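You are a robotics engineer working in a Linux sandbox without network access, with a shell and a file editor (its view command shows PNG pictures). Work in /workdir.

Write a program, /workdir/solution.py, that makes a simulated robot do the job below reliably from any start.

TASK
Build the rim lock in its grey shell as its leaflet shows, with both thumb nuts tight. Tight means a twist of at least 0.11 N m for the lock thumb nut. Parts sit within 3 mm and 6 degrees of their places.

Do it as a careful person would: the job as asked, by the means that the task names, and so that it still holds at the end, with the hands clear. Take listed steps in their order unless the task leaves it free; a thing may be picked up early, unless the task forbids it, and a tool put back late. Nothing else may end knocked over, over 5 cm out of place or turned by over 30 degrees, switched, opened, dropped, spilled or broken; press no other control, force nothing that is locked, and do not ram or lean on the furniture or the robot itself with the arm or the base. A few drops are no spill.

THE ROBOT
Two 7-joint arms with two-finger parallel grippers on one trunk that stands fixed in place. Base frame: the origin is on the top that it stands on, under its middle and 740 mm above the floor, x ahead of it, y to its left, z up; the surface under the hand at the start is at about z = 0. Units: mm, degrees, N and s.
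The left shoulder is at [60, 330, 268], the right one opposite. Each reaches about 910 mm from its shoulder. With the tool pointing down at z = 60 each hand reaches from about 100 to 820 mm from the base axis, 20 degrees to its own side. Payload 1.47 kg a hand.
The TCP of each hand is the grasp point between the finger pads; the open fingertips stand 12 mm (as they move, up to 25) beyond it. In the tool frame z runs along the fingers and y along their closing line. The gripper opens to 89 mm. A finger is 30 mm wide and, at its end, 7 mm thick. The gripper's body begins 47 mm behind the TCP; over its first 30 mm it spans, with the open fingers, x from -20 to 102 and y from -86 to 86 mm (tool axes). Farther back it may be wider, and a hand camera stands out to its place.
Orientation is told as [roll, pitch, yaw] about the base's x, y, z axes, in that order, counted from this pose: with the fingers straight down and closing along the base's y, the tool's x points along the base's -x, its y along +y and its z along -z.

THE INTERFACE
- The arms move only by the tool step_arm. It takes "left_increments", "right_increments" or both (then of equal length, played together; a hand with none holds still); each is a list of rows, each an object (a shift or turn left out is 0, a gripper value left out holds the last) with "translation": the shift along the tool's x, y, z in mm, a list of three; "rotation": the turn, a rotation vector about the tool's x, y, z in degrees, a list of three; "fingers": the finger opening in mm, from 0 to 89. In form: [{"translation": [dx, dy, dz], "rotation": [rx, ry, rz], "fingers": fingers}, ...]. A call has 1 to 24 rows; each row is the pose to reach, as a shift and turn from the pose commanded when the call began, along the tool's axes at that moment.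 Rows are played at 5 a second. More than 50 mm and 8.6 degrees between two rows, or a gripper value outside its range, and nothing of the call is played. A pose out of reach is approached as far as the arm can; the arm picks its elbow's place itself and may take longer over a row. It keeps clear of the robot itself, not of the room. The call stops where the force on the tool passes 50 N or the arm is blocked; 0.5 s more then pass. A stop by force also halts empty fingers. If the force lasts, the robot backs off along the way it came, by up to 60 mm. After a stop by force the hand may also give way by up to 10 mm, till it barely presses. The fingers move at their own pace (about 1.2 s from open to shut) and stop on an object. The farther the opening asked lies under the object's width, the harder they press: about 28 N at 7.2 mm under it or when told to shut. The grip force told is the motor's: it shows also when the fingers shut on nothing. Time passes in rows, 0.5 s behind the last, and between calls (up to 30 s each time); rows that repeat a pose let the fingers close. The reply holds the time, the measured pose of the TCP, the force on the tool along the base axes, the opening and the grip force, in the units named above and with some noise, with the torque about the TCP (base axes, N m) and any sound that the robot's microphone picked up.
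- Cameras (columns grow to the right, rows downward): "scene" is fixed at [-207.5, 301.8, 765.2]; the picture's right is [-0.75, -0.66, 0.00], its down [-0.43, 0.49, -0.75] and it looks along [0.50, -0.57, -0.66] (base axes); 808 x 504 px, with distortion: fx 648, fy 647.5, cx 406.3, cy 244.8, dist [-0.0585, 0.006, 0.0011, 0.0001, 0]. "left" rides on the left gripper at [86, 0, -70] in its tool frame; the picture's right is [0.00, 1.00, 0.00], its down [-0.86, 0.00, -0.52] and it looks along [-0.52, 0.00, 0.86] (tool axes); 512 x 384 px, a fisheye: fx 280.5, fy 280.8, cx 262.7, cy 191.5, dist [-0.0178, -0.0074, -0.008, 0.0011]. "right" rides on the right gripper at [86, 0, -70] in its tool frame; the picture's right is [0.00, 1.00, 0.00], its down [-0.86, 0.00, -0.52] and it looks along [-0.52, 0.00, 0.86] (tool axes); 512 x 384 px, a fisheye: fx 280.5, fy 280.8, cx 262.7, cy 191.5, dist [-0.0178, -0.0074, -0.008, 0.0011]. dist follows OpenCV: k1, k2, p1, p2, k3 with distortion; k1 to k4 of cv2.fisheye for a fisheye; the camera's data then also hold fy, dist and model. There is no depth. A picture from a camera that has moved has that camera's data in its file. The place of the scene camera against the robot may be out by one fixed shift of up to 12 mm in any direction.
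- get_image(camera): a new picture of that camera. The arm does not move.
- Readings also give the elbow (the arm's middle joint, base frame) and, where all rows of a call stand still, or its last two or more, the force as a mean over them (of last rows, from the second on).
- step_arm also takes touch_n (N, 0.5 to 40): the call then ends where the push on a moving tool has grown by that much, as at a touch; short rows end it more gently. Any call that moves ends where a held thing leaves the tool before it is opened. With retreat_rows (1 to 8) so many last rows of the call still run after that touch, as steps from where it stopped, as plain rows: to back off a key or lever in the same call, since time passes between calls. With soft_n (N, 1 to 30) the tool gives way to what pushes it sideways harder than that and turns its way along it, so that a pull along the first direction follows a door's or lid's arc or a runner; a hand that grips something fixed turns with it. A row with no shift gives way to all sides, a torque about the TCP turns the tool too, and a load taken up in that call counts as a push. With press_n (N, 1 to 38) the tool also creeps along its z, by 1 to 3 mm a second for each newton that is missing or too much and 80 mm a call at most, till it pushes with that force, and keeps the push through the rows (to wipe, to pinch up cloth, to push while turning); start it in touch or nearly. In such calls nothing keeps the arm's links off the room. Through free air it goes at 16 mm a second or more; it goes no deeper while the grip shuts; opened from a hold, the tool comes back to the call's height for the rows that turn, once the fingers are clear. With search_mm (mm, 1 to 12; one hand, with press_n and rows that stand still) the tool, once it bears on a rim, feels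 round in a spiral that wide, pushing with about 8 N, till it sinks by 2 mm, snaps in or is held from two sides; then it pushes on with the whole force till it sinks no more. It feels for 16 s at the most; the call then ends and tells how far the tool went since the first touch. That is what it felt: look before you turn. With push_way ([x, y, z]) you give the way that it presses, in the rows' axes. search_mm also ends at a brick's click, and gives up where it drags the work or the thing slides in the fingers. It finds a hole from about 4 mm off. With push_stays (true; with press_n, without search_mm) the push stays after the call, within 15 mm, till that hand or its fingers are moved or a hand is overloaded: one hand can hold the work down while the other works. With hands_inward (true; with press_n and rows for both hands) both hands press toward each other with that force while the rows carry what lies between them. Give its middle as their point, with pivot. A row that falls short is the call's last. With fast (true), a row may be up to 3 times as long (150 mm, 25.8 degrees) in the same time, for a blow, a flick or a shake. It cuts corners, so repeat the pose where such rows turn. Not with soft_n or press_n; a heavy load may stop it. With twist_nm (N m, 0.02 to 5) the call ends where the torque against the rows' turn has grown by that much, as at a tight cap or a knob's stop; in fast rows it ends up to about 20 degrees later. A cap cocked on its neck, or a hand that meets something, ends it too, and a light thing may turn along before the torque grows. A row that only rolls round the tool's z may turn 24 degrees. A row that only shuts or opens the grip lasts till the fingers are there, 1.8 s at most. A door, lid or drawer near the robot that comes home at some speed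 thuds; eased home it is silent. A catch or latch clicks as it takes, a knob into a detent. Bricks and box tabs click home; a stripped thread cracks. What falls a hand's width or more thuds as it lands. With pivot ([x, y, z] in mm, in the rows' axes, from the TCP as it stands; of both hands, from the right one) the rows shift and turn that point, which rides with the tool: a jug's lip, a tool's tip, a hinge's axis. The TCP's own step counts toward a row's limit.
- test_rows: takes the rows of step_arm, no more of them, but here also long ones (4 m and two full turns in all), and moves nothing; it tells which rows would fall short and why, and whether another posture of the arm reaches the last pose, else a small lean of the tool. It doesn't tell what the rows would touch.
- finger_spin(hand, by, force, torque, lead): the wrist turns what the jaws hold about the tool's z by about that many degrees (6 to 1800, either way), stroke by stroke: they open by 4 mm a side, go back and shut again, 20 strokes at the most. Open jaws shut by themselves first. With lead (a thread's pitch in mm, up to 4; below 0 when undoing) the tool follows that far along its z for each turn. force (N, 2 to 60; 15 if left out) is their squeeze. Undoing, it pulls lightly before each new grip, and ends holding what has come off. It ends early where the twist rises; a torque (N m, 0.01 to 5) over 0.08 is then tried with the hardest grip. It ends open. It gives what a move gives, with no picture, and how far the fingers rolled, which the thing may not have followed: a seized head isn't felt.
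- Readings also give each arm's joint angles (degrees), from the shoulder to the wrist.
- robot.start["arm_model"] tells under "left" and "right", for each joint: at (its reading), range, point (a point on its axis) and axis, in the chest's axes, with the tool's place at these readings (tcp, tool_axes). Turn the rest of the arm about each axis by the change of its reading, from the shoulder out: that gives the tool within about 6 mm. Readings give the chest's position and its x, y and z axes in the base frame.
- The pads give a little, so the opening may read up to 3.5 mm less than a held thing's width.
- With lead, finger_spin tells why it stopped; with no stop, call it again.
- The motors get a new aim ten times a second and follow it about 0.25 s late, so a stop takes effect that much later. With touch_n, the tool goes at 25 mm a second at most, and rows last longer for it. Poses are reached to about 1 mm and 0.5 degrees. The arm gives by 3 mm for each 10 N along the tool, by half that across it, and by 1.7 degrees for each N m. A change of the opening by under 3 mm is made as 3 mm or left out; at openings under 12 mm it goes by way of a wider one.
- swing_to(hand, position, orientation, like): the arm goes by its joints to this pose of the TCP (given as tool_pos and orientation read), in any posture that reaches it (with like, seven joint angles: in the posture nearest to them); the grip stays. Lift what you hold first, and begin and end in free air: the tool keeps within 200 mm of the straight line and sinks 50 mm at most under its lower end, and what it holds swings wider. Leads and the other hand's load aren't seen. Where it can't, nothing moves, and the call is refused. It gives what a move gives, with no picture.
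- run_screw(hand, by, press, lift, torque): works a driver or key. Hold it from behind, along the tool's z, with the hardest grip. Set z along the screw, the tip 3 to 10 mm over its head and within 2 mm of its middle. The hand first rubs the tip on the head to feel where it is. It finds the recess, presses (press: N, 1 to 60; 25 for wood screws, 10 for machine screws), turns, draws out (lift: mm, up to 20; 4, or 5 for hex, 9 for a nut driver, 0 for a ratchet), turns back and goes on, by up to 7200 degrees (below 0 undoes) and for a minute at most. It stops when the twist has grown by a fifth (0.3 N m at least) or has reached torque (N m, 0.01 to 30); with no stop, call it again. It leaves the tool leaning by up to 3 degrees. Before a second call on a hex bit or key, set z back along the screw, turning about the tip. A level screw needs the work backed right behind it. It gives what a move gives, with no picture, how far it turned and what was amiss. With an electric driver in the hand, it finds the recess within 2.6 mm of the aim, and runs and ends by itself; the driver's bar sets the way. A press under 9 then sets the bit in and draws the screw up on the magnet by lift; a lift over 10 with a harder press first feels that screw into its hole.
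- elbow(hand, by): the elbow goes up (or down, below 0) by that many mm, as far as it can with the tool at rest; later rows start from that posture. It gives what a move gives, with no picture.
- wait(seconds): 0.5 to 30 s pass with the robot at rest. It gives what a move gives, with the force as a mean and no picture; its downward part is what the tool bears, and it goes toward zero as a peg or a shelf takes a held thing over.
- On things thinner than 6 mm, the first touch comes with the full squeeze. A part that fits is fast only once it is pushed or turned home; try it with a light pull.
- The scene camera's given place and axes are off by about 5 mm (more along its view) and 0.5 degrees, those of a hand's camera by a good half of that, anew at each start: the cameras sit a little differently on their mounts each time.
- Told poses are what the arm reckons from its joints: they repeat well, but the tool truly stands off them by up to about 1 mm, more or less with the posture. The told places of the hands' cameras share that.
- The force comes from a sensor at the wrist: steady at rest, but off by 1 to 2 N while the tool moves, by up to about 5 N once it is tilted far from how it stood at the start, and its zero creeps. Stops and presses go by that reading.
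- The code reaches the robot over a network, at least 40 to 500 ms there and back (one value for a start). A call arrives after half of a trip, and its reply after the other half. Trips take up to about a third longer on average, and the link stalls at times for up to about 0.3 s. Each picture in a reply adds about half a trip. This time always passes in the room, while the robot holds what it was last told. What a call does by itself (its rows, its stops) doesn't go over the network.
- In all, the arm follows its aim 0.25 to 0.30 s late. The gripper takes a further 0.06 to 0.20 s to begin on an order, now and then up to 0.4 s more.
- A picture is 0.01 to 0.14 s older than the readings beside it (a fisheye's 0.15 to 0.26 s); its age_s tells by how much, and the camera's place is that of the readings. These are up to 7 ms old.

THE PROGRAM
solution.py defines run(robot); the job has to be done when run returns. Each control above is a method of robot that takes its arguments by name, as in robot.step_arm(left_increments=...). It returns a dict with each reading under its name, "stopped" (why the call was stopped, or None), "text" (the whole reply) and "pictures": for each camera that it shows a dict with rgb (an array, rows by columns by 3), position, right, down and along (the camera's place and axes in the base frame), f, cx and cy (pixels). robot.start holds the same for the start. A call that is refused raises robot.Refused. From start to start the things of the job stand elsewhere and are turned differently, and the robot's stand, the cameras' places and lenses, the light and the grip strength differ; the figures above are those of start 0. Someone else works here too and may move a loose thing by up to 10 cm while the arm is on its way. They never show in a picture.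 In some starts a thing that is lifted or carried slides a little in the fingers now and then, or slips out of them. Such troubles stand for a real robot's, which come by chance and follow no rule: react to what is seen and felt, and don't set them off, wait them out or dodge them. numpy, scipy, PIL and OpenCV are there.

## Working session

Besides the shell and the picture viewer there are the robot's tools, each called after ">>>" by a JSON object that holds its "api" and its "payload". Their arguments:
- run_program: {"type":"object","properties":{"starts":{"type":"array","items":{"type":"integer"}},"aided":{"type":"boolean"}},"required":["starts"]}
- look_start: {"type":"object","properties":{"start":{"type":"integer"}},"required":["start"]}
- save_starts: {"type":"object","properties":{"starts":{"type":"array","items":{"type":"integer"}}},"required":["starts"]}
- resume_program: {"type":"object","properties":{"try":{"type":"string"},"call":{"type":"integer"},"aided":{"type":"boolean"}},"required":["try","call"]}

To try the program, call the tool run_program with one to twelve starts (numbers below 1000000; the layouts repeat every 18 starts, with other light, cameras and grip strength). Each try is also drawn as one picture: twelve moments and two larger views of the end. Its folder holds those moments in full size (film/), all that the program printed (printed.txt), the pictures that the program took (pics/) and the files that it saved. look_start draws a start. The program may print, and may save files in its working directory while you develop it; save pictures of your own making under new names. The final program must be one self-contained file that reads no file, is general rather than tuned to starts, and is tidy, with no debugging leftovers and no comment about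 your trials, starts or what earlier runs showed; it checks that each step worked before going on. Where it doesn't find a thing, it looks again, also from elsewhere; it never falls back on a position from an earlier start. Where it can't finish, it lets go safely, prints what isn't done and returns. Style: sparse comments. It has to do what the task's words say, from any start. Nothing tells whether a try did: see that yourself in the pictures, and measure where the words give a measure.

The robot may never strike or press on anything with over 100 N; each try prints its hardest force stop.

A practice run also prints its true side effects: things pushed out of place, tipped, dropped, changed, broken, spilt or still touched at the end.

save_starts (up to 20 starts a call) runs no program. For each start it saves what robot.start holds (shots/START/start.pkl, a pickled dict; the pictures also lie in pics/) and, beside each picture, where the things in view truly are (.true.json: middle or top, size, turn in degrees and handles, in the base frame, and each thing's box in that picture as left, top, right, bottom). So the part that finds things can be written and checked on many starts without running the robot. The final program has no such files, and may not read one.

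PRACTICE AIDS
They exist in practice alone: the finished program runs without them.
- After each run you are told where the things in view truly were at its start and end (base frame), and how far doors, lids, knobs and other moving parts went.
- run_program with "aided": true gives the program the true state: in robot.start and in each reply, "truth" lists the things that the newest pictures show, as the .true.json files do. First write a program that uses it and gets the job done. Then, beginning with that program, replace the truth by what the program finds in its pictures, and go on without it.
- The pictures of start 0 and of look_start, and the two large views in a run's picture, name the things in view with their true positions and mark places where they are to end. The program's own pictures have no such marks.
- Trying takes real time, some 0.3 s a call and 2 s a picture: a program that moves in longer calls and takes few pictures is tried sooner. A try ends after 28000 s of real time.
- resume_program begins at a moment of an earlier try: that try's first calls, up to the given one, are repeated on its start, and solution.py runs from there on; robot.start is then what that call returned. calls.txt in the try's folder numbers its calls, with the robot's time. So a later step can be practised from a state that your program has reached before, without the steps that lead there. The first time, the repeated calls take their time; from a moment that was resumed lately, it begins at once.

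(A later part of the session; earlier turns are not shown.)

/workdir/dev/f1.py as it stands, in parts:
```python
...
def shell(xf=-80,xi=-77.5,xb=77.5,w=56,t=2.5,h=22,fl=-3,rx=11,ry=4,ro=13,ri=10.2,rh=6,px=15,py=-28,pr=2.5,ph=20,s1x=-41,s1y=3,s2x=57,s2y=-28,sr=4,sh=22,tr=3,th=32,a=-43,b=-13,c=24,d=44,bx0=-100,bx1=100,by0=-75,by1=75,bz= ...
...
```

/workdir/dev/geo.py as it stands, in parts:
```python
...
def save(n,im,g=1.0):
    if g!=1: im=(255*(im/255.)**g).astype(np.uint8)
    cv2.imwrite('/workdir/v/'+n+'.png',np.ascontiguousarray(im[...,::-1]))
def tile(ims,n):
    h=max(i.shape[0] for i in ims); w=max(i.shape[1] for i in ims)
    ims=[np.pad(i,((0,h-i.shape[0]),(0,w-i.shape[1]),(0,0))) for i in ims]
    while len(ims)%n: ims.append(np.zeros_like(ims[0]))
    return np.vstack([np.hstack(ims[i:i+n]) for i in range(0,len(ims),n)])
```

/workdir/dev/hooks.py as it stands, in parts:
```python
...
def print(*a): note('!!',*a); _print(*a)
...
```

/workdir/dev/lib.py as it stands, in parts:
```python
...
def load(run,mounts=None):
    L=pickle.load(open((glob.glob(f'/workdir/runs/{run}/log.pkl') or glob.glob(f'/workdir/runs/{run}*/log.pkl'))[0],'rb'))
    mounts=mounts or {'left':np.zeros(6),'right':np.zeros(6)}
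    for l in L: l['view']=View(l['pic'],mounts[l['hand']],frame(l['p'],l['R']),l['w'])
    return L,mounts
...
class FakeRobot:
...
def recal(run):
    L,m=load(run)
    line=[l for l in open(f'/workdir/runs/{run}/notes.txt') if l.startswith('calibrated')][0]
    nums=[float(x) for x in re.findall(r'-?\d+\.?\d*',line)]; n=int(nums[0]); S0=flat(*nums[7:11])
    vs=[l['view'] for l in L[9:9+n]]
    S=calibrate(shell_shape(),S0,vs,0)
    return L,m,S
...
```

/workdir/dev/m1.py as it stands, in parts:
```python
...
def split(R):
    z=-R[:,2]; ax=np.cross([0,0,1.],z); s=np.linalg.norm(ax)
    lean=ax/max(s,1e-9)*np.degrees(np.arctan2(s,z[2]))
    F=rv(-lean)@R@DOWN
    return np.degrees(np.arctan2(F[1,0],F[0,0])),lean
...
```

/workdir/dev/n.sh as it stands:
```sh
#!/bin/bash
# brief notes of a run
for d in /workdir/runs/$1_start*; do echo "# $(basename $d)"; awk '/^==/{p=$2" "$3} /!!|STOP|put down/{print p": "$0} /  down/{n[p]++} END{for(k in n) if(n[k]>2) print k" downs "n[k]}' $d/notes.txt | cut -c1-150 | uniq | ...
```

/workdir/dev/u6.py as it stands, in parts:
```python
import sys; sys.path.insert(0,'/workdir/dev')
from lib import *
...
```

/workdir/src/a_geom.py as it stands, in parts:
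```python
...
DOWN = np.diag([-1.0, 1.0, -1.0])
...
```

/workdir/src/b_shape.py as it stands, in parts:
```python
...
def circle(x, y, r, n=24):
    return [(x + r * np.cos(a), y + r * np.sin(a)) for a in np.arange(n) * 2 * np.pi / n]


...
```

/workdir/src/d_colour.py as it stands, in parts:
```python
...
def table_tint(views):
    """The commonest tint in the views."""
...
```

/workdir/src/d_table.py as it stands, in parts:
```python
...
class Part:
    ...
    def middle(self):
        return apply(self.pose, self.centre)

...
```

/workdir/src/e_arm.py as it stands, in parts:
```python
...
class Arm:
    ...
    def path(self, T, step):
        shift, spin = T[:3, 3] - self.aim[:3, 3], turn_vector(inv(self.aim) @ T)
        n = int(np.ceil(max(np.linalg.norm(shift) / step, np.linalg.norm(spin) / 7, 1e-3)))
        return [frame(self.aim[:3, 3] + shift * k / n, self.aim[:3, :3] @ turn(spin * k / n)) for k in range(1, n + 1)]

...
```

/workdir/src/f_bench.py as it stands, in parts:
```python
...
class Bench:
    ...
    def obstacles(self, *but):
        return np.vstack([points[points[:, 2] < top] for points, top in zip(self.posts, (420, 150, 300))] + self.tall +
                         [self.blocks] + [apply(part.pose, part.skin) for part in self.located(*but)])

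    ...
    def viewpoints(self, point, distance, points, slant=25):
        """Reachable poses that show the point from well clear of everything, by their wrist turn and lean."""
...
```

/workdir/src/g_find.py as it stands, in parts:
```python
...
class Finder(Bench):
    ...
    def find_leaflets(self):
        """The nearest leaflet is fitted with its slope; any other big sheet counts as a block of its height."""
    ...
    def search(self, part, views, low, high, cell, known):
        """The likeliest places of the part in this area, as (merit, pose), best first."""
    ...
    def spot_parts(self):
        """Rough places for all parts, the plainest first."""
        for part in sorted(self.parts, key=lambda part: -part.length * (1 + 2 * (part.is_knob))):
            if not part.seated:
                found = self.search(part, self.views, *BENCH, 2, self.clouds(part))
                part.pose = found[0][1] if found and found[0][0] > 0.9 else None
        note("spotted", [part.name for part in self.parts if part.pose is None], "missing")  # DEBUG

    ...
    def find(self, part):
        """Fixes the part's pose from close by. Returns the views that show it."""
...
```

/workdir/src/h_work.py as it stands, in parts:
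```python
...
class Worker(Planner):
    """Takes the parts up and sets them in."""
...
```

```bash
cd /workdir; dev/n.sh 020
```

```text
# 020_start10
dead bolt:   put down (264.03 -643.85) 3.23
brass lever:   STOP stopped in row 8 (right hand): the held thing left the tool; the commanded pose is now the measured one 104.42 1.26 (344.70 -139.5
brass lever: !! stopped on the way; trying again
brass lever:   STOP stopped in row 3 (right hand): the held thing left the tool; the commanded pose is now the measured one 6.20 0.29 (366.90 -91.20 2
brass lever: !! the brass lever is not between the fingers; trying again
brass lever:   put down (426.00 -68.00) 0.53
brass lever:   STOP stopped in row 7 (right hand): the held thing left the tool; the commanded pose is now the measured one 123.69 101.70 (412.20 -113
brass lever: !! stopped on the way; trying again
copper lever:   STOP stopped in row 6 (right hand): the held thing left the tool; the commanded pose is now the measured one 147.63 0.94 (277.90 -100.
copper lever: !! stopped on the way; trying again
copper lever: !! the fingers met something above the copper lever; trying again
copper lever:   put down (426.00 -68.00) -0.58
latch bolt: !! the latch bolt does not go in; trying again
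latch bolt:   put down (260.49 -645.91) 3.34
# 020_start11
dead bolt:   put down (245.86 -644.05) -0.03
latch bolt: !! the latch bolt is not between the fingers; trying again
latch bolt:   STOP stopped in row 7 (right hand): the held thing left the tool; the commanded pose is now the measured one 214.45 82.01 (424.50 0.20 9
latch bolt: !! stopped on the way; trying again
follower 671.10:   put down (240.35 -665.26) 0.30
second thumb:   put down (264.00 -644.00) 0.15
knob 1336.30: !! the knob has turned in the fingers; trying again
knob 1336.30:   put down (336.00 -590.00) 1.08
knob 1336.30: !! Not done: the knob is not to be found.
dead bolt downs 4
# 020_start12
latch spring:   put down (30.00 -626.00) 0.03
first thumb:   put down (408.00 -86.00) 0.02
second thumb:   put down (300.00 -626.00) 0.06
# 020_start13
follower 621.40:   put down (215.65 -676.74) 0.00
second thumb:   put down (210.00 -680.00) -0.20
latch bolt downs 8
dead bolt downs 14
# 020_start14
latch bolt: !! no clear way; trying again
latch bolt:   put down (242.59 42.09) 0.36
latch spring:   put down (246.00 4.00) 0.17
follower 594.60:   put down (240.35 7.26) -0.20
second thumb:   put down (408.00 -176.00) 0.02
first thumb downs 3
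dead bolt downs 5
# 020_start15
latch spring:   put down (246.00 4.00) -0.29
second thumb:   put down (264.00 -14.00) 0.46
latch spring downs 8
dead bolt downs 5
# 020_start16
dead bolt:   put down (282.15 -644.00) 0.45
latch bolt:   put down (300.00 -644.00) 0.76
latch bolt: !! Not done: the latch bolt is not to be found.
# 020_start17
dead bolt:   put down (227.86 -643.95) 0.01
latch spring:   put down (246.00 -662.00) -0.03
second thumb:   put down (246.00 -662.00) -0.25
dead bolt downs 13
# 020_start6
dead bolt:   put down (156.07 -697.87) 0.68
brass lever:   STOP stopped in row 2 (right hand): the held thing left the tool; the commanded pose is now the measured one 0.44 0.39 (326.20 -129.90 
brass lever: !! stopped on the way; trying again
copper lever:   STOP stopped in row 14 (right hand): the held thing left the tool; the commanded pose is now the measured one 0.21 0.34 (320.70 -341.2
copper lever: !! stopped on the way; trying again
copper lever:   put down (120.00 -698.00) 0.51
copper lever: !! Not done: the copper lever is not to be found.
dead bolt downs 6
# 020_start7
dead bolt:   put down (245.93 39.87) 0.38
latch spring:   put down (84.00 -716.00) 0.78
latch spring: !! Not done: the latch spring is not to be found.
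dead bolt downs 8
# 020_start8
latch spring:   put down (246.00 -662.00) -0.35
follower 552.50:   put down (624.00 -572.00) 0.85
follower 552.50: !! Not done: the follower is not to be found.
latch spring downs 5
# 020_start9
brass lever: !! the brass lever is not between the fingers; trying again
brass lever:   put down (426.00 -194.00) 1.24
copper lever:   put down (426.00 -194.00) 0.17
follower 691.20:   put down (150.35 -694.74) -0.01
knob 1289.80: !! Not done: the knob is not to be found.
latch bolt downs 5
dead bolt downs 5
```

```bash
cd /workdir; f() { echo "## $1"; sed -n "/== $2/,/== $3/p" runs/020_start$1/notes.txt | grep -v "^    shell\|in hand 0.*False\|changed by" | cut -c1-180 | head -${4:-30}; }; grep spotted runs/020_start{7,8,16}/notes.txt; f 7 "latch spring" xx 12; f 8 follower xx 12; f 16 "latch bolt" xx 14;  f 9 knob xx 14; f 11 knob xx 24; f 10 knob xx 40; f 13 "dead bolt" brass
```

```text
runs/020_start7/notes.txt:spotted () missing
runs/020_start7/notes.txt:spotted () missing
runs/020_start7/notes.txt:spotted () missing
runs/020_start8/notes.txt:spotted () missing
runs/020_start8/notes.txt:spotted () missing
runs/020_start8/notes.txt:spotted (follower) missing
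runs/020_start8/notes.txt:spotted () missing
runs/020_start16/notes.txt:spotted () missing
runs/020_start16/notes.txt:spotted () missing
runs/020_start16/notes.txt:spotted () missing
runs/020_start16/notes.txt:spotted () missing
## 7
== latch spring 536.50 71
spotted () missing
  recognise ((1.50 368.55 -672.50 7.19))
  plan (18 0) cost 2.14 opening 42.20 seat True
  pick 1.56 [#107 true [369.0, -673.0, 15.0] yaw -76.0 tilt 5 | est [ 368.6 -673.1   15.2] -75.7]
  floor True -0.02
  width 31.20
  gripped (-0.18 -0.49 0.00 0.00 -0.03 0.05) 0.75 [#108 d [ 0.8 -0.1 -0.2] dyaw -0 tilt 5/4.6]
  carried 21 (23.55 -0.48 -23.70 -0.01 -3.05 0.07 1.95)
  put down (84.00 -716.00) 0.78
  recognise ((0.26 316.18 -604.77 -0.06) (0.25 382.02 -604.90 -0.06))
spotted () missing
## 8
== follower 552.50 75
  recognise ((0.91 104.85 -401.48 0.08) (0.36 79.32 -411.88 0.18))
spotted () missing
  recognise ((0.91 104.65 -401.49 0.12) (0.33 127.26 -372.03 0.14))
spotted (follower) missing
  recognise ((1.61 428.93 -539.41 8.17) (0.53 404.42 -517.11 3.96))
  plan (18 0) cost 3.91 opening 42.20 seat True
  pick 1.67 [#121 true [429.0, -541.0, 16.0] yaw -3.0 tilt 8 | est [ 428.9 -540.5   16.1] -2.8]
  floor True 0.27
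  width 31.10
  gripped (0.08 0.39 -0.00 0.08 0.07 0.48) 0.80 [#122 d [-0.4 -0.1 -0.5] dyaw 0 tilt 8/7.8]
    in hand 0 0.78 0.78 (0.55 0.36 -0.30 -0.50 -0.17 -1.72) True [#123 d [-0.9 -0.7 -1.1] dyaw -0 tilt 8/7.8]
## 16
== latch bolt 459.90 59
spotted () missing
spotted () missing
  recognise ((1.66 452.78 -543.92 8.44))
  plan (18 0) cost 3.54 opening 42.20 seat True
  pick 1.69 [#101 true [453.0, -545.0, 16.0] yaw -10.0 tilt 7 | est [ 452.8 -544.9   16.4] -10.4]
  floor True 0.25
  width 31.30
  gripped (-0.02 -0.30 -0.00 0.03 -0.07 0.19) 0.84 [#102 d [ 0.3 -0.  -0.7] dyaw 0 tilt 7/6.6]
    in hand 0 0.82 0.82 (0.07 -0.07 -0.17 -0.47 -0.68 -0.66) True [#103 d [ 0.4  0.1 -0.8] dyaw -0 tilt 6/6.0]
  carried 26 (14.76 -0.14 -14.80 0.09 -1.54 -0.08 0.98)
  put down (300.00 -644.00) 0.76
  recognise ((0.36 406.71 -443.68 0.28) (0.27 398.50 -443.66 0.44))
spotted () missing
## 9
== knob 1289.80 129
  recognise ((0.28 6.65 -558.62 0.36))
spotted (knob) missing
!! Not done: the knob is not to be found.
## 11
== knob 1336.30 131
  recognise ((1.64 359.61 -583.27 0.80) (0.14 314.38 -485.65 0.40))
    spindle 30 [#132 true [360.0, -583.0, 38.0] yaw 120.0 tilt 0 | est [ 359.6 -583.3   38.3] 30.0]
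    spindle 2 [#132 true [360.0, -583.0, 38.0] yaw 120.0 tilt 0 | est [ 359.6 -583.3   38.3] 32.0]
  plan (225 0) cost 0.28 opening 56.80 seat True
  pick 1.72 [#133 true [360.0, -583.0, 38.0] yaw 120.0 tilt 0 | est [ 359.6 -583.3   38.3] 32.0]
    spindle -2 [#133 true [360.0, -583.0, 38.0] yaw 120.0 tilt 0 | est [ 359.7 -583.3   38.3] 30.0]
  width 45.30
    spindle 0 [#134 true [360.0, -583.0, 38.0] yaw 120.0 tilt 1 | est [ 359.7 -582.5   38.3] 30.0]
  gripped (0.19 -0.80 0.00 0.00 0.00 -2.00) 0.65 [#134 d [ 0.3 -0.5 -0.3] dyaw 90 tilt 1/0.0]
  carried 22 (-11.15 -0.58 11.30 0.01 6.90 0.34 -5.43)
    spindle 0 [#135 true [355.0, -263.0, 113.0] yaw -180.0 tilt 5 | est [ 353.6 -261.7  115. ] 89.4]
!! the knob has turned in the fingers; trying again
    spindle 0 [#136 true [355.0, -263.0, 113.0] yaw -180.0 tilt 5 | est [ 353.6 -261.7  115. ] 89.4]
  carried 21 (17.22 -0.36 -17.00 -0.10 -4.40 0.18 3.52)
  put down (336.00 -590.00) 1.08
  recognise ((0.36 337.74 -539.32 0.39) (0.33 295.76 -596.76 0.38))
spotted (knob) missing
!! Not done: the knob is not to be found.
## 10
== knob 1765.40 173
  recognise ((1.55 220.29 -336.68 0.80) (0.11 244.39 -438.87 0.91))
    spindle -22 [#174 true [219.0, -337.0, 38.0] yaw 177.0 tilt 0 | est [ 220.3 -336.7   38.3] -7.0]
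    spindle 4 [#174 true [219.0, -337.0, 38.0] yaw 177.0 tilt 0 | est [ 220.3 -336.7   38.3] -3.0]
  plan (315 -12) cost 3.35 opening 56.80 seat True
  pick 1.67 [#175 true [219.0, -337.0, 38.0] yaw 177.0 tilt 0 | est [ 220.3 -336.7   38.3] -3.0]
    spindle 0 [#175 true [219.0, -337.0, 38.0] yaw 177.0 tilt 0 | est [ 220.3 -336.3   38.3] -3.0]
  width 45.20
    spindle 0 [#176 true [219.0, -337.0, 38.0] yaw 177.0 tilt 0 | est [ 220.5 -336.3   38.3] -3.0]
  gripped (-0.14 0.13 -0.00 -0.00 0.00 0.00) 0.74 [#176 d [-1.5 -0.7 -0.3] dyaw -180 tilt 0/0.0]
  carried 9 (-4.32 -0.02 4.20 0.05 1.63 -0.39 -1.25)
    spindle 0 [#177 true [354.0, -263.0, 115.0] yaw -179.0 tilt 0 | est [ 354.8 -262.6  115.9] 0.9]
    spindle 0 [#178 true [353.0, -261.0, 100.0] yaw -180.0 tilt 0 | est [ 354.2 -260.7  100.8] 0.3]
    spindle 0 [#179 true [354.0, -261.0, 100.0] yaw -180.0 tilt 0 | est [ 354.6 -261.2  100.9] 0.3]
  down (0 0 0) 5.17 (-0.82 0.14) (0.10 0.70 0.90)
  down (0 0 0) 5.17 (-0.82 0.14) (-0.10 0.20 1.10)
!! the knob has turned in the fingers; trying again
    in hand 0 0.28 0.28 (1.34 0.45 -0.01 -0.35 1.55 0.12) True [#181 d [-2.  -0.8 -6.5] dyaw -180 tilt 2/1.7]
    in hand 18 0.69 0.69 (2.17 0.24 4.73 -0.78 -0.69 0.19) True [#181 d [-1.4 -0.3 -1.6] dyaw -180 tilt 2/1.1]
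  carried 24 (29.37 -0.79 -28.90 0.17 -2.36 -0.30 1.85)
  put down (318.00 -608.00) 0.83
  recognise ((1.62 317.62 -606.98 1.24) (0.13 240.82 -551.69 0.94))
    spindle 38 [#183 true [317.0, -606.0, 38.0] yaw 60.0 tilt 0 | est [ 317.6 -607.    38.7] 38.0]
    spindle 18 [#183 true [317.0, -606.0, 38.0] yaw 60.0 tilt 0 | est [ 317.6 -607.    38.7] 56.0]
  plan (135 0) cost 0.32 opening 56.80 seat True
  pick 1.66 [#184 true [317.0, -606.0, 38.0] yaw 60.0 tilt 0 | est [ 317.6 -607.    38.7] 56.0]
    spindle 2 [#184 true [317.0, -606.0, 38.0] yaw 60.0 tilt 0 | est [ 317.3 -606.9   38.8] 58.0]
  width 45.50
    spindle 0 [#185 true [317.0, -607.0, 38.0] yaw 60.0 tilt 1 | est [ 317.  -607.2   38.8] 58.0]
  gripped (-0.19 0.35 0.00 0.00 0.00 2.00) 0.54 [#185 d [-0.   0.2 -0.8] dyaw 2 tilt 1/0.0]
  carried 23 (-14.00 -0.40 14.30 -0.50 8.58 0.71 -6.64)
    spindle 2 [#186 true [354.0, -261.0, 114.0] yaw -177.0 tilt 0 | est [ 354.4 -260.8  115.5] -177.2]
    spindle 0 [#187 true [353.0, -262.0, 100.0] yaw -179.0 tilt 1 | est [ 354.3 -261.7  100.9] -179.2]
  down (0 0 0) 25.11 (-0.04 -0.22) (0.10 0.30 -0.80)
  down (0 0 0) -0.39 (0.05 0.28) (0.30 0.40 0.90)
  check (0.01 -0.40 -0.81 -0.30 -0.18 0.02) 1.61 (0.73 257) [#189 true [354.0, -262.0, 64.0] yaw -179.0 tilt 0 | est [ 354.4 -261.5   64.4] -179.5]
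## 13
== dead bolt 96.60 19
  recognise ((1.66 496.45 9.83 -0.12) (0.43 459.74 -22.92 -0.33))
  plan (0 0) cost 1.50 opening 49.00 seat True
  pick 1.67 [#21 true [497.0, 11.0, 9.0] yaw 6.0 tilt 0 | est [496.6   9.8   8.1] 5.9]
  width 38.70
  gripped (0.63 0.80 0.00 0.00 0.00 0.66) 0.68 [#22 d [0.4 1.  0.9] dyaw -1 tilt 0/0.0]
  carried 22 (7.44 -0.31 -8.80 -0.11 -6.51 0.23 4.64)
  down (0 0 0) 20.22 (-0.27 0.06) (-0.30 -0.10 -1.80)
  down (0 0 0) 19.82 (0.13 -0.04) (-0.40 0.00 -1.10)
    in hand 0 0.79 0.79 (0.43 0.09 -0.18 -0.34 -2.41 -0.29) True [#26 d [ 1.2  0.3 -0.1] dyaw -0 tilt 0/2.2]
  down (0.00 0.80 0) 19.63 (0.87 0.12) (-0.30 0.30 -2.20)
  down (0.00 0.80 0) 19.23 (0.95 -0.17) (-0.70 0.20 -0.70)
  down (0.00 -0.80 0) 19.63 (1.77 -0.29) (-0.20 -0.10 -2.10)
  down (0.00 -0.80 0) 19.53 (1.76 -0.38) (-0.40 -0.20 -1.90)
  down (0.80 0.00 0) 19.43 (0.96 -0.68) (-0.50 0.00 -1.60)
  down (0.80 0.00 0) 19.33 (1.05 -0.58) (-0.60 -0.40 -1.60)
  down (-0.80 0.00 0) 19.33 (1.76 0.02) (-0.60 0.00 -1.50)
  down (-0.80 0.00 0) 19.43 (1.16 -0.18) (-0.40 0.10 -1.70)
  down (0.00 1.50 0) 19.43 (0.56 -0.07) (-0.70 0.10 -2.00)
  down (0.00 1.50 0) 19.53 (1.07 -0.18) (-0.60 -0.20 -1.90)
  down (0.00 -1.50 0) 14.43 (1.05 -0.35) (1.30 -0.80 -2.50)
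  down (0.00 -1.50 0) 0.13 (0.75 -0.07) (1.30 -0.40 -2.50)
  check (0.23 -0.20 0.74 0.04 -0.36 -0.41) 1.58 (0.72 509) [#30 true [322.0, -320.0, 31.0] yaw -90.0 tilt 0 | est [ 321.1 -320.1   30.7] -90.3]
== brass lever 252.20 31
```

```bash
cd /workdir; cat > dev/s1.py <<'E'
import re,glob,sys
part=sys.argv[1]
for f in sorted(sum((glob.glob(f'/workdir/runs/{r}_start*/notes.txt') for r in sys.argv[2:]),[])):
    cur=None; downs=[]
    for l in open(f):
        if l.startswith('=='): cur=l[3:]
        if not cur or not cur.startswith(part): continue
        if l.startswith('  plan'): plan=re.search(r'\(.*?\)',l).group(); downs=[]; sh=''
        if l.startswith('  gripped'): g=re.findall(r'-?\d+\.\d+',l)[:6]; gd=l[l.find('[#'):].strip()
        if l.startswith('    shell') and not downs: sh=re.findall(r'-?\d+\.\d+',l)[:2]
        if l.startswith('  down'): m=re.match(r'  down (\(.*?\)) (\S+)',l); downs.append((m.group(1),m.group(2)))
        if l.startswith('  check') or 'does not go' in l: print(f.split('/')[3],plan,g[0],g[1],g[5],'shell',*sh,len(downs),downs[0][1],downs[-1],'chk',*re.findall(r'-?\d+\.\d+',l)[:6])
E
python dev/s1.py dead 018 020; python dev/s1.py "latch bolt" 018 020;  python dev/s1.py "latch spring" 018 020
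```

```text
018_start1 (0 0) 0.39 0.43 0.27 shell 0.37 -0.09 1 0.75 ('(0 0 0)', '0.75') chk 0.33 0.13 0.92 0.38 -0.48 -0.36
018_start2 (0 0) 0.09 0.26 -0.18 shell 0.33 0.08 1 0.81 ('(0 0 0)', '0.81') chk 0.08 0.37 0.31 0.40 -0.21 0.17
018_start4 (0 0) 0.33 0.38 0.35 shell 0.56 -0.27 2 16.58 ('(0 0 0)', '0.98') chk -0.08 -0.07 0.89 -0.20 0.01 -0.07
018_start5 (0 0) -0.04 0.30 0.20 shell 0.23 -0.22 1 0.60 ('(0 0 0)', '0.60') chk -0.26 0.23 0.19 -0.02 -0.39 -0.05
018_start6 (0 0) 0.52 0.44 -0.27 shell 0.23 0.01 6 20.29 ('(0.00 -0.80 0)', '0.09') chk -0.17 -0.36 0.42 0.21 -0.12 -0.48
018_start8 (180 0) 0.51 -0.50 -0.29 shell 0.13 0.21 1 0.20 ('(0 0 0)', '0.20') chk -0.54 -0.04 0.38 0.63 -0.19 -0.14
020_start10 (0 0) -0.42 0.85 0.20 shell -0.02 0.03 6 20.41 ('(0.00 -0.80 0)', '0.21') chk -0.27 -0.56 0.57 0.44 0.45 -0.42
020_start11 (180 0) 0.29 0.06 -0.19 shell 0.16 0.32 4 17.06 ('(0.00 0.80 0)', '2.16') chk -0.09 0.18 0.35 0.66 -0.39 0.09
020_start12 (0 0) 0.69 -0.45 -0.28 shell 0.13 -0.33 2 5.82 ('(0 0 0)', '0.62') chk -0.30 0.20 0.32 0.47 -0.09 0.16
020_start13 (0 0) 0.63 0.80 0.66 shell 0.22 0.15 14 20.22 ('(0.00 -1.50 0)', '0.13') chk 0.23 -0.20 0.74 0.04 -0.36 -0.41
020_start14 (0 0) -0.02 0.07 0.19 shell 0.15 0.41 5 20.94 ('(0.00 -0.80 0)', '0.84') chk -0.16 0.08 0.19 -0.25 -0.33 0.00
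020_start15 (0 0) 0.39 0.00 0.42 shell 0.16 0.37 5 20.22 ('(0.00 -0.80 0)', '0.32') chk -0.25 0.05 0.28 0.04 -0.34 -0.14
020_start16 (0 0) 0.29 1.28 -0.23 shell 0.21 -0.10 1 0.57 ('(0 0 0)', '0.57') chk -0.39 -0.22 0.64 0.28 -0.48 -0.13
020_start17 (0 0) 0.35 0.79 0.59 shell -0.05 0.58 13 19.88 ('(0.00 -1.50 0)', '0.58') chk -0.34 0.09 0.84 0.30 -0.10 -0.38
020_start6 (0 0) 0.16 0.08 -0.10 shell 0.35 0.07 6 20.53 ('(0.00 -0.80 0)', '0.43') chk -0.08 -0.35 0.45 0.27 -0.22 -0.54
020_start7 (0 0) -0.00 -0.18 0.69 shell 0.17 -0.05 8 20.58 ('(0.80 0.00 0)', '0.08') chk 0.53 -0.19 0.67 -0.65 -0.23 -0.34
020_start8 (180 0) 0.20 0.18 0.41 shell -0.17 0.32 1 0.57 ('(0 0 0)', '0.57') chk -0.18 -0.43 0.58 0.40 0.29 -0.15
020_start9 (0 0) 0.49 0.19 0.52 shell 0.20 -0.24 5 20.41 ('(0.00 -0.80 0)', '0.31') chk -0.01 -0.60 0.11 -0.15 -0.91 -0.20
018_start1 (90 0) 0.37 0.34 -0.03 shell 0.28 0.04 4 19.86 ('(0.00 0.80 0)', '0.26') chk 0.03 0.40 0.10 0.07 -0.11 -0.03
018_start2 (90 0) 0.37 -0.03 -0.33 shell 0.58 -0.07 2 19.76 ('(0 0 0)', '0.16') chk -0.18 0.02 0.45 0.30 0.06 -0.02
018_start4 (270 0) -0.32 -0.31 0.40 shell 0.08 -0.31 2 19.42 ('(0 0 0)', '0.02') chk 1.57 0.06 0.48 0.53 0.11 -0.13
018_start5 (270 0) 0.46 0.27 -0.53 shell 0.07 -0.15 1 0.36 ('(0 0 0)', '0.36') chk 0.65 -0.34 -0.03 -0.71 -0.05 0.52
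018_start8 (270 0) -0.22 0.40 0.29 shell -0.02 -0.01 1 0.06 ('(0 0 0)', '0.06') chk 0.79 -0.10 0.24 0.97 -0.02 0.15
020_start10 (90 0) 0.12 -0.34 -0.10 shell -0.01 -0.01 18 3.94 ('(-1.50 0.00 0)', '3.44') chk
020_start10 (90 0) 0.47 0.40 0.31 shell 0.13 -0.22 4 20.26 ('(0.00 0.80 0)', '0.16') chk -0.17 0.18 0.02 -0.14 0.20 -0.02
020_start11 (90 0) 0.61 -0.56 -0.48 shell 0.17 -0.02 2 19.16 ('(0 0 0)', '-0.94') chk -0.70 -0.32 0.11 0.76 0.09 0.07
020_start12 (270 0) 0.00 0.41 -0.22 shell 0.04 -0.12 1 0.16 ('(0 0 0)', '0.16') chk -0.06 0.11 0.39 0.43 0.03 0.49
020_start13 (90 0) 0.08 0.18 -0.03 shell 0.23 -0.06 8 22.17 ('(0.80 0.00 0)', '2.17') chk 1.85 0.20 0.12 0.79 -0.15 -0.32
020_start14 (270 0) 0.09 0.07 0.26 shell 0.01 -0.49 1 0.16 ('(0 0 0)', '0.16') chk -0.28 -0.16 -0.14 -0.06 -0.07 0.44
020_start15 (90 0) 0.09 -0.20 0.40 shell 0.24 0.10 1 0.26 ('(0 0 0)', '0.26') chk -0.34 0.04 -0.18 -0.11 -0.08 0.04
020_start17 (270 0) -0.15 0.50 -0.04 shell 0.01 -0.22 1 0.06 ('(0 0 0)', '0.06') chk 0.14 0.47 0.30 0.13 -0.02 0.15
020_start7 (90 0) 0.32 -0.76 0.25 shell 0.38 -0.07 1 1.62 ('(0 0 0)', '1.62') chk 0.76 0.13 0.04 0.16 -0.33 -0.23
020_start8 (270 0) 0.03 -0.55 0.06 shell 0.07 -0.09 1 0.36 ('(0 0 0)', '0.36') chk 0.58 0.19 0.20 0.73 0.15 -0.38
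020_start9 (270 0) 0.14 0.19 -0.06 shell 0.12 -0.19 5 20.06 ('(0.00 -0.80 0)', '0.66') chk -0.00 -0.71 0.58 -1.94 0.50 -0.39
018_start1 (270 0) -0.07 0.33 -0.79 shell 0.12 -0.07 1 1.87 ('(0 0 0)', '1.87') chk 0.31 0.51 0.50 0.07 0.30 0.31
018_start2 (270 0) 0.19 0.22 -0.60 shell 0.17 -0.16 3 6.16 ('(0.00 0.80 0)', '0.46') chk 0.53 -0.02 0.46 -0.03 0.06 3.40
018_start4 (90 0) 0.11 0.08 -0.22 shell -0.11 0.25 1 1.36 ('(0 0 0)', '1.36') chk -0.29 0.38 0.63 0.23 0.04 -0.85
018_start5 (270 0) 0.27 -0.02 0.01 shell -0.01 -0.08 1 1.66 ('(0 0 0)', '1.66') chk 0.49 -0.40 0.12 -0.23 -0.04 -0.63
020_start10 (90 0) 0.14 -0.51 1.36 shell -0.02 0.15 1 0.77 ('(0 0 0)', '0.77') chk 0.07 0.14 0.02 0.24 -0.00 -0.82
020_start11 (270 0) 0.23 -0.12 0.12 shell -0.12 0.09 1 1.66 ('(0 0 0)', '1.66') chk 1.32 -0.33 0.29 0.15 0.22 -0.91
020_start12 (90 0) 0.29 0.33 -0.68 shell -0.07 0.01 1 1.87 ('(0 0 0)', '1.87') chk -0.46 0.26 0.50 -0.18 -0.14 0.20
020_start13 (270 0) 0.09 -0.05 -1.86 shell -0.45 -0.29 1 2.57 ('(0 0 0)', '2.57') chk -0.57 -0.45 0.30 -0.03 -0.17 2.33
020_start14 (270 0) 0.22 -0.33 0.68 shell -0.26 -0.36 1 1.76 ('(0 0 0)', '1.76') chk 0.20 0.19 0.36 -0.10 -0.13 -0.86
020_start15 (270 0) 0.20 0.43 -0.94 shell -0.19 -0.21 8 5.67 ('(0.80 0.00 0)', '1.47') chk 1.47 -0.27 0.02 -0.26 0.08 1.08
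020_start17 (90 0) 0.21 -0.04 0.23 shell -0.19 -0.31 1 1.77 ('(0 0 0)', '1.77') chk 0.17 -0.07 0.22 0.13 -0.12 0.03
020_start8 (90 0) 0.25 0.39 -0.97 shell -0.19 -0.02 5 5.86 ('(0.00 -0.80 0)', '0.66') chk -0.37 -0.37 0.41 0.25 0.05 0.09
020_start9 (270 0) 0.34 0.03 -0.04 shell -0.12 0.15 1 2.07 ('(0 0 0)', '2.07') chk -0.16 0.44 0.14 0.00 -0.16 0.80
```

```bash
cd /workdir; cat >> dev/lib.py <<'E'
def revive(run,spot=True):
    """a Worker in the state after the first survey of this run"""
    global note
    L,m,S=recal(run); n=int(run.split('start')[1]); w=Worker(FakeRobot(n)); w.arm.mount=m['right']
    w.views=[l['view'] for l in L[:9]]; w.tint=table_tint(w.views); w.shell.pose=S; w.table=S[2,3]-22
    w.find_leaflets()
    if spot: w.spot_parts()
    return L,w
def set_arm(w,l):
    R=l['R']; a=Rotation.from_matrix(R@DOWN).as_euler('xyz',degrees=True)
    w.link.readings=dict(w.link.readings,**{'right_tool_pos':l['p'],'right_orientation':a,'right_gripper_width':l['w'],'right_joint angles':l['q']}); w.arm.aim=w.arm.pose
E
cat > dev/u9.py <<'E'
import sys; sys.path.insert(0,'/workdir/dev')
from lib import *
import matplotlib; matplotlib.use('Agg'); import matplotlib.pyplot as plt
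fig,ax=plt.subplots(1,2,figsize=(14,9))
for k,(run,name) in enumerate((('020_start7','latch spring'),('020_start16','latch bolt'))):
    L,w=revive(run); p=w.named[name]; pts=w.obstacles(); print(p.middle,len(w.blocks))
    o=list(w.viewpoints(p.middle,170,pts)); print([(a,b) for a,b,_ in o])
    pts=pts[np.argsort(pts[:,2])]; ax[k].scatter(pts[:,0],pts[:,1],c=pts[:,2],s=2); ax[k].set_aspect(1); ax[k].plot(*p.middle[:2],'r+')
plt.tight_layout(); plt.savefig('v/a.png',dpi=80)
E
python dev/u9.py
```

```text
Traceback (most recent call last):
  File "/workdir/dev/u9.py", line 3, in <module>
    import matplotlib; matplotlib.use('Agg'); import matplotlib.pyplot as plt
    ^^^^^^^^^^^^^^^^^
ModuleNotFoundError: No module named 'matplotlib'
```

View /workdir/v/a.png

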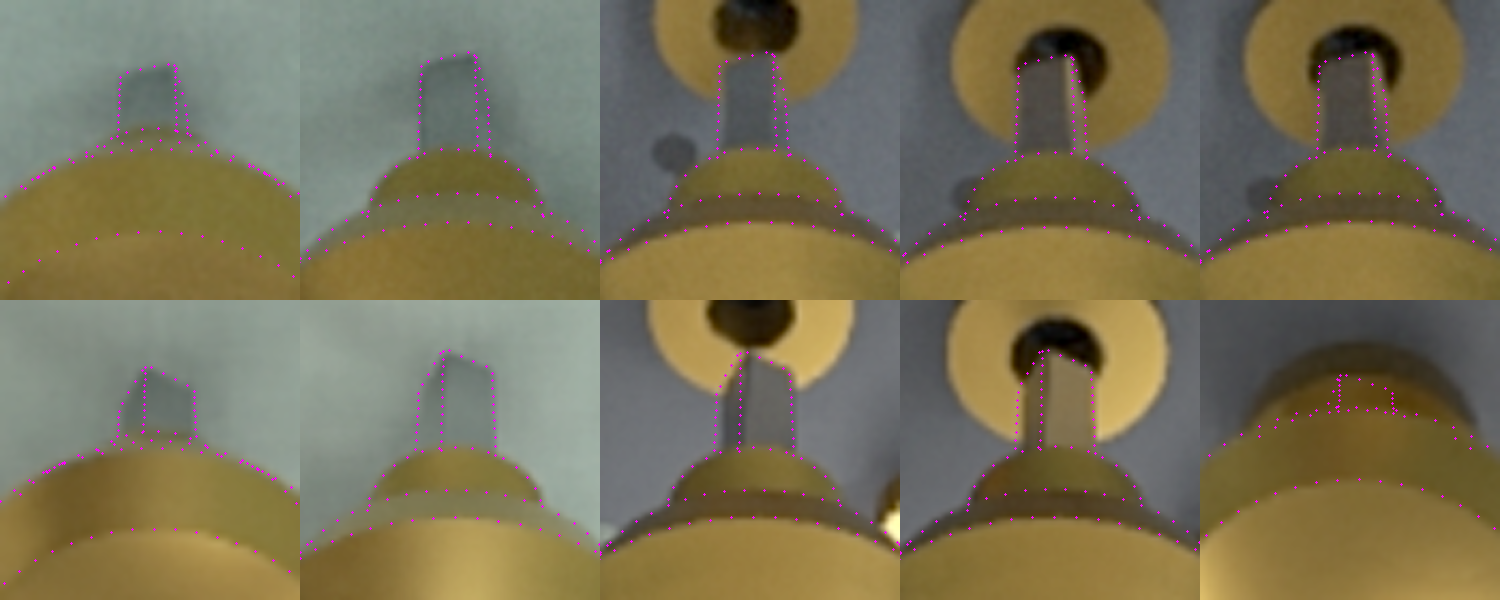

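```bash
cd /workdir; cat >> dev/lib.py <<'E'
def plan_map(pts,marks=(),s=0.5):
    im=np.full((int(1600*s),int(1100*s),3),255,np.uint8); f=lambda p:(int((p[0]+200)*s),int((700-p[1])*s))
    for p in pts[np.argsort(pts[:,2])]: cv2.circle(im,f(p),1,(int(min(p[2],255)),100,255-int(min(max(p[2],0),255))),-1)
    for p in marks: cv2.drawMarker(im,f(p),(0,160,0),0,10,2)
    return im
E
cat > dev/u9.py <<'E'
import sys; sys.path.insert(0,'/workdir/dev')
from lib import *
ims=[]
for k,(run,name) in enumerate((('020_start7','latch spring'),('020_start16','latch bolt'))):
    L,w=revive(run); p=w.named[name]; pts=w.obstacles(); print(p.middle,len(w.blocks))
    o=list(w.viewpoints(p.middle,170,pts)); print([(a,b) for a,b,_ in o])
    ims.append(plan_map(pts,[p.middle]))
save('a',np.hstack(ims))
E
python dev/u9.py
```

```text
spotted [] missing
[ 55.38 -93.45   4.75] 3666
[]
spotted [] missing
[542.09  28.59   8.44] 0
[(-130, 0)]
```

View /workdir/v/a.png

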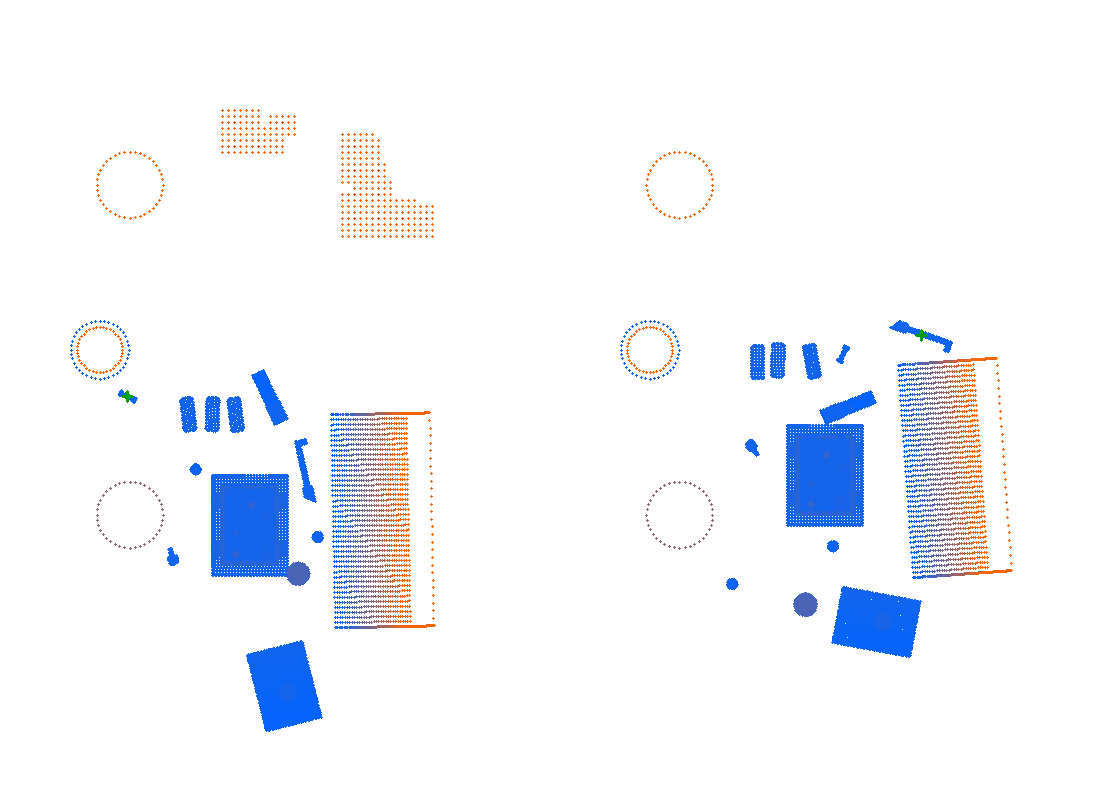

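```bash
cd /workdir; cat > dev/s2.py <<'E'
import sys; sys.path.insert(0,'/workdir/dev')
import pickle,numpy as np
L=pickle.load(open(f'/workdir/runs/{sys.argv[1]}/log.pkl','rb')); last={}
for i,l in enumerate(L):
    tr=l['truth'] or []
    for t in (tr['things'] if isinstance(tr,dict) else tr):
        if t['name']==sys.argv[2]:
            k=(tuple(t['centre']),t['yaw'],t['tilt'])
            if k!=last.get(0): print(i,'(last seen',last.get(1),')',l['tag'],l['t'],k,l['p'].round(),round(l['w']))
            last[0]=k; last[1]=i
E
python dev/s2.py 020_start9 "door knob"; sed -n "/== latch spring/,/== cover/p" runs/020_start9/notes.txt | grep -v "^    shell\|in hand 0.*False\|changed by" | cut -c1-150; python dev/s2.py 020_start6 "copper lock lever";  sed -n "/== copper/,/spotted/p" runs/020_start6/notes.txt | cut -c1-250
```

```text
0 (last seen None )  9.2 ((56.0, -602.0, 38.0), -135.0, 0) [ 125. -572.  320.] 89
129 (last seen 128 ) knob 1293.3 ((43.0, -555.0, 15.0), -165.0, 72) [ 100. -602.   98.] 89
== latch spring 625.70 82
  recognise ((1.55 138.32 -545.38 0.60) (0.78 167.80 -539.87 0.44))
  plan (270 0) cost 2.65 opening 19.70 seat True
  pick 1.51 [#84 true [138.0, -545.0, 5.0] yaw -167.0 tilt 0 | est [ 138.3 -545.4    5.4] 12.3]
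  floor True -0.36
  width 10.00
  gripped (0.34 0.03 -0.00 0.00 0.00 -0.04) 0.43 [#85 d [-0.   0.4 -0.1] dyaw 180 tilt 0/0.0]
  carried 18 (-45.68 -2.56 46.10 -0.23 10.60 0.64 -8.36)
  down (0 0 0) 2.07 (-0.08 -0.43) (0.10 -0.10 0.50)
  check (-0.16 0.44 0.14 0.00 -0.16 0.80) 1.32 (0.60 126) [#90 true [383.0, -506.0, 27.0] yaw 90.0 tilt 0 | est [ 383.5 -505.7   27.3] -89.4]
== follower 691.20 91
  recognise ((1.31 172.11 -480.61 0.45) (0.31 230.40 -598.30 0.36))
  plan (270 -12) cost 19.04 opening 41.30 seat False
  pick 1.01 [#93 true [175.0, -475.0, 10.0] yaw -33.0 tilt 0 | est [ 175.7 -475.1   10.3] -32.9]
  floor True 0.19
  width 30.80
  gripped (0.04 0.25 -0.00 -0.00 -0.00 -0.96) 0.67 [#94 d [-0.4 -0.6 -0.4] dyaw 1 tilt 0/0.0]
  carried 15 (15.00 -0.08 -15.30 0.22 0.38 -0.26 -0.37)
  put down (150.35 -694.74) -0.01
  recognise ((1.28 150.46 -694.79 0.26) (0.44 265.85 -616.71 0.33))
  plan (0 0) cost 1.41 opening 28.30 seat True
  pick 1.27 [#98 true [156.0, -698.0, 10.0] yaw -119.0 tilt 0 | est [ 156.1 -698.1   10.1] -120.9]
  floor True 0.25
  width 18.00
  gripped (0.18 -0.09 0.00 0.00 0.00 0.47) 0.59 [#99 d [-0.   0.1 -0.3] dyaw 2 tilt 0/0.0]
  carried 20 (-21.45 -1.47 22.50 -0.11 10.71 0.70 -8.24)
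  down (0 0 0) 0.21 (0.49 0.18) (-0.10 -0.20 0.50)
  check (0.48 0.05 0.04 -0.14 -0.08 -1.08) 1.02 (0.72 171) [#103 true [361.0, -462.0, 32.0] yaw -88.0 tilt 0 | est [ 360.7 -462.6   32.2] -91.3]
== cover 797.50 104
0 (last seen None )  9.7 ((215.0, -130.0, 18.0), -90.0, 0) [ 125. -572.  320.] 89
58 (last seen 57 ) copper lever 459.5 ((214.0, -130.0, 18.0), -90.0, 0) [ 214. -129.   41.] 24
59 (last seen 58 ) copper lever 474.7 ((335.0, -340.0, 33.0), -96.0, 40) [ 311. -352.   86.] 89
== copper lever 430.80 55
  recognise ((1.69 214.47 -130.46 16.01) (0.78 207.21 -129.50 -0.18))
  plan (90 0) cost 2.58 opening 34.30 seat True
  pick 1.75 [#57 true [215.0, -130.0, 18.0] yaw -90.0 tilt 0 | est [ 214.5 -130.5   17.5] -89.9]
  floor True -0.34
  width 24.00
  gripped (0.48 -0.60 0.00 0.00 0.00 0.02) 0.69 [#58 d [-0.   1.   0.7] dyaw -0 tilt 0/0.0]
  STOP stopped in row 14 (right hand): the held thing left the tool; the commanded pose is now the measured one 0.21 0.34 (320.70 -341.20 92.20) 14.70 ()
!! stopped on the way; trying again
  recognise ((0.89 307.21 -257.80 -0.26) (0.72 418.15 -422.57 -0.26))
spotted (copper lever) missing
```

```bash
cd /workdir; cat > dev/s3.py <<'E'
import sys; sys.path.insert(0,'/workdir/dev')
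from lib import *
ims=[]
for a in sys.argv[1:]:
    run,ids=a.split(':'); L=pickle.load(open(f'/workdir/runs/{run}/log.pkl','rb'))
    for i in ids.split(','):
        l=L[int(i)]; ims.append(l['pic']['rgb']); print(run,i,l['t'],l['p'].round(),l['q'].round())
save('a',tile(ims,3))
E
python dev/s3.py 020_start9:128,129,130 020_start6:59,60 020_start8:75; grep -n " 12[89][0-9]\.[0-9] s" runs/020_start9/calls.txt
```

```text
020_start9 128 1289.8 [ 314. -520.  136.] [-36. -22.  -1. 155.  -0.  47. -92.]
020_start9 129 1293.3 [ 100. -602.   98.] [-80. -26.  -2. 166.  -2.  41. -80.]
020_start9 130 1298.7 [  11. -601.   97.] [-99. -26.  -1. 166.  -1.  41.  81.]
020_start6 59 474.7 [ 311. -352.   86.] [ -4. -30.  -1. 171.  -0.  40. -47.]
020_start6 60 480.6 [ 331. -333.   86.] [ -2. -25.   2. 167.   1.  38. 132.]
020_start8 75 557.9 [ 120. -434.   90.] [-58. -32.  -2. 170.  -1.  72.   1.]
663:663 1280.2 s step_arm
664:664 1282.8 s swing_to
665:665 1284.0 s wait
666:666 1284.1 s get_image
667:667 1288.7 s swing_to
668:668 1289.8 s wait
669:669 1290.0 s get_image
670:670 1292.1 s swing_to
671:671 1293.3 s wait
672:672 1293.4 s get_image
673:673 1297.6 s swing_to
674:674 1298.7 s wait
675:675 1298.9 s get_image
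```

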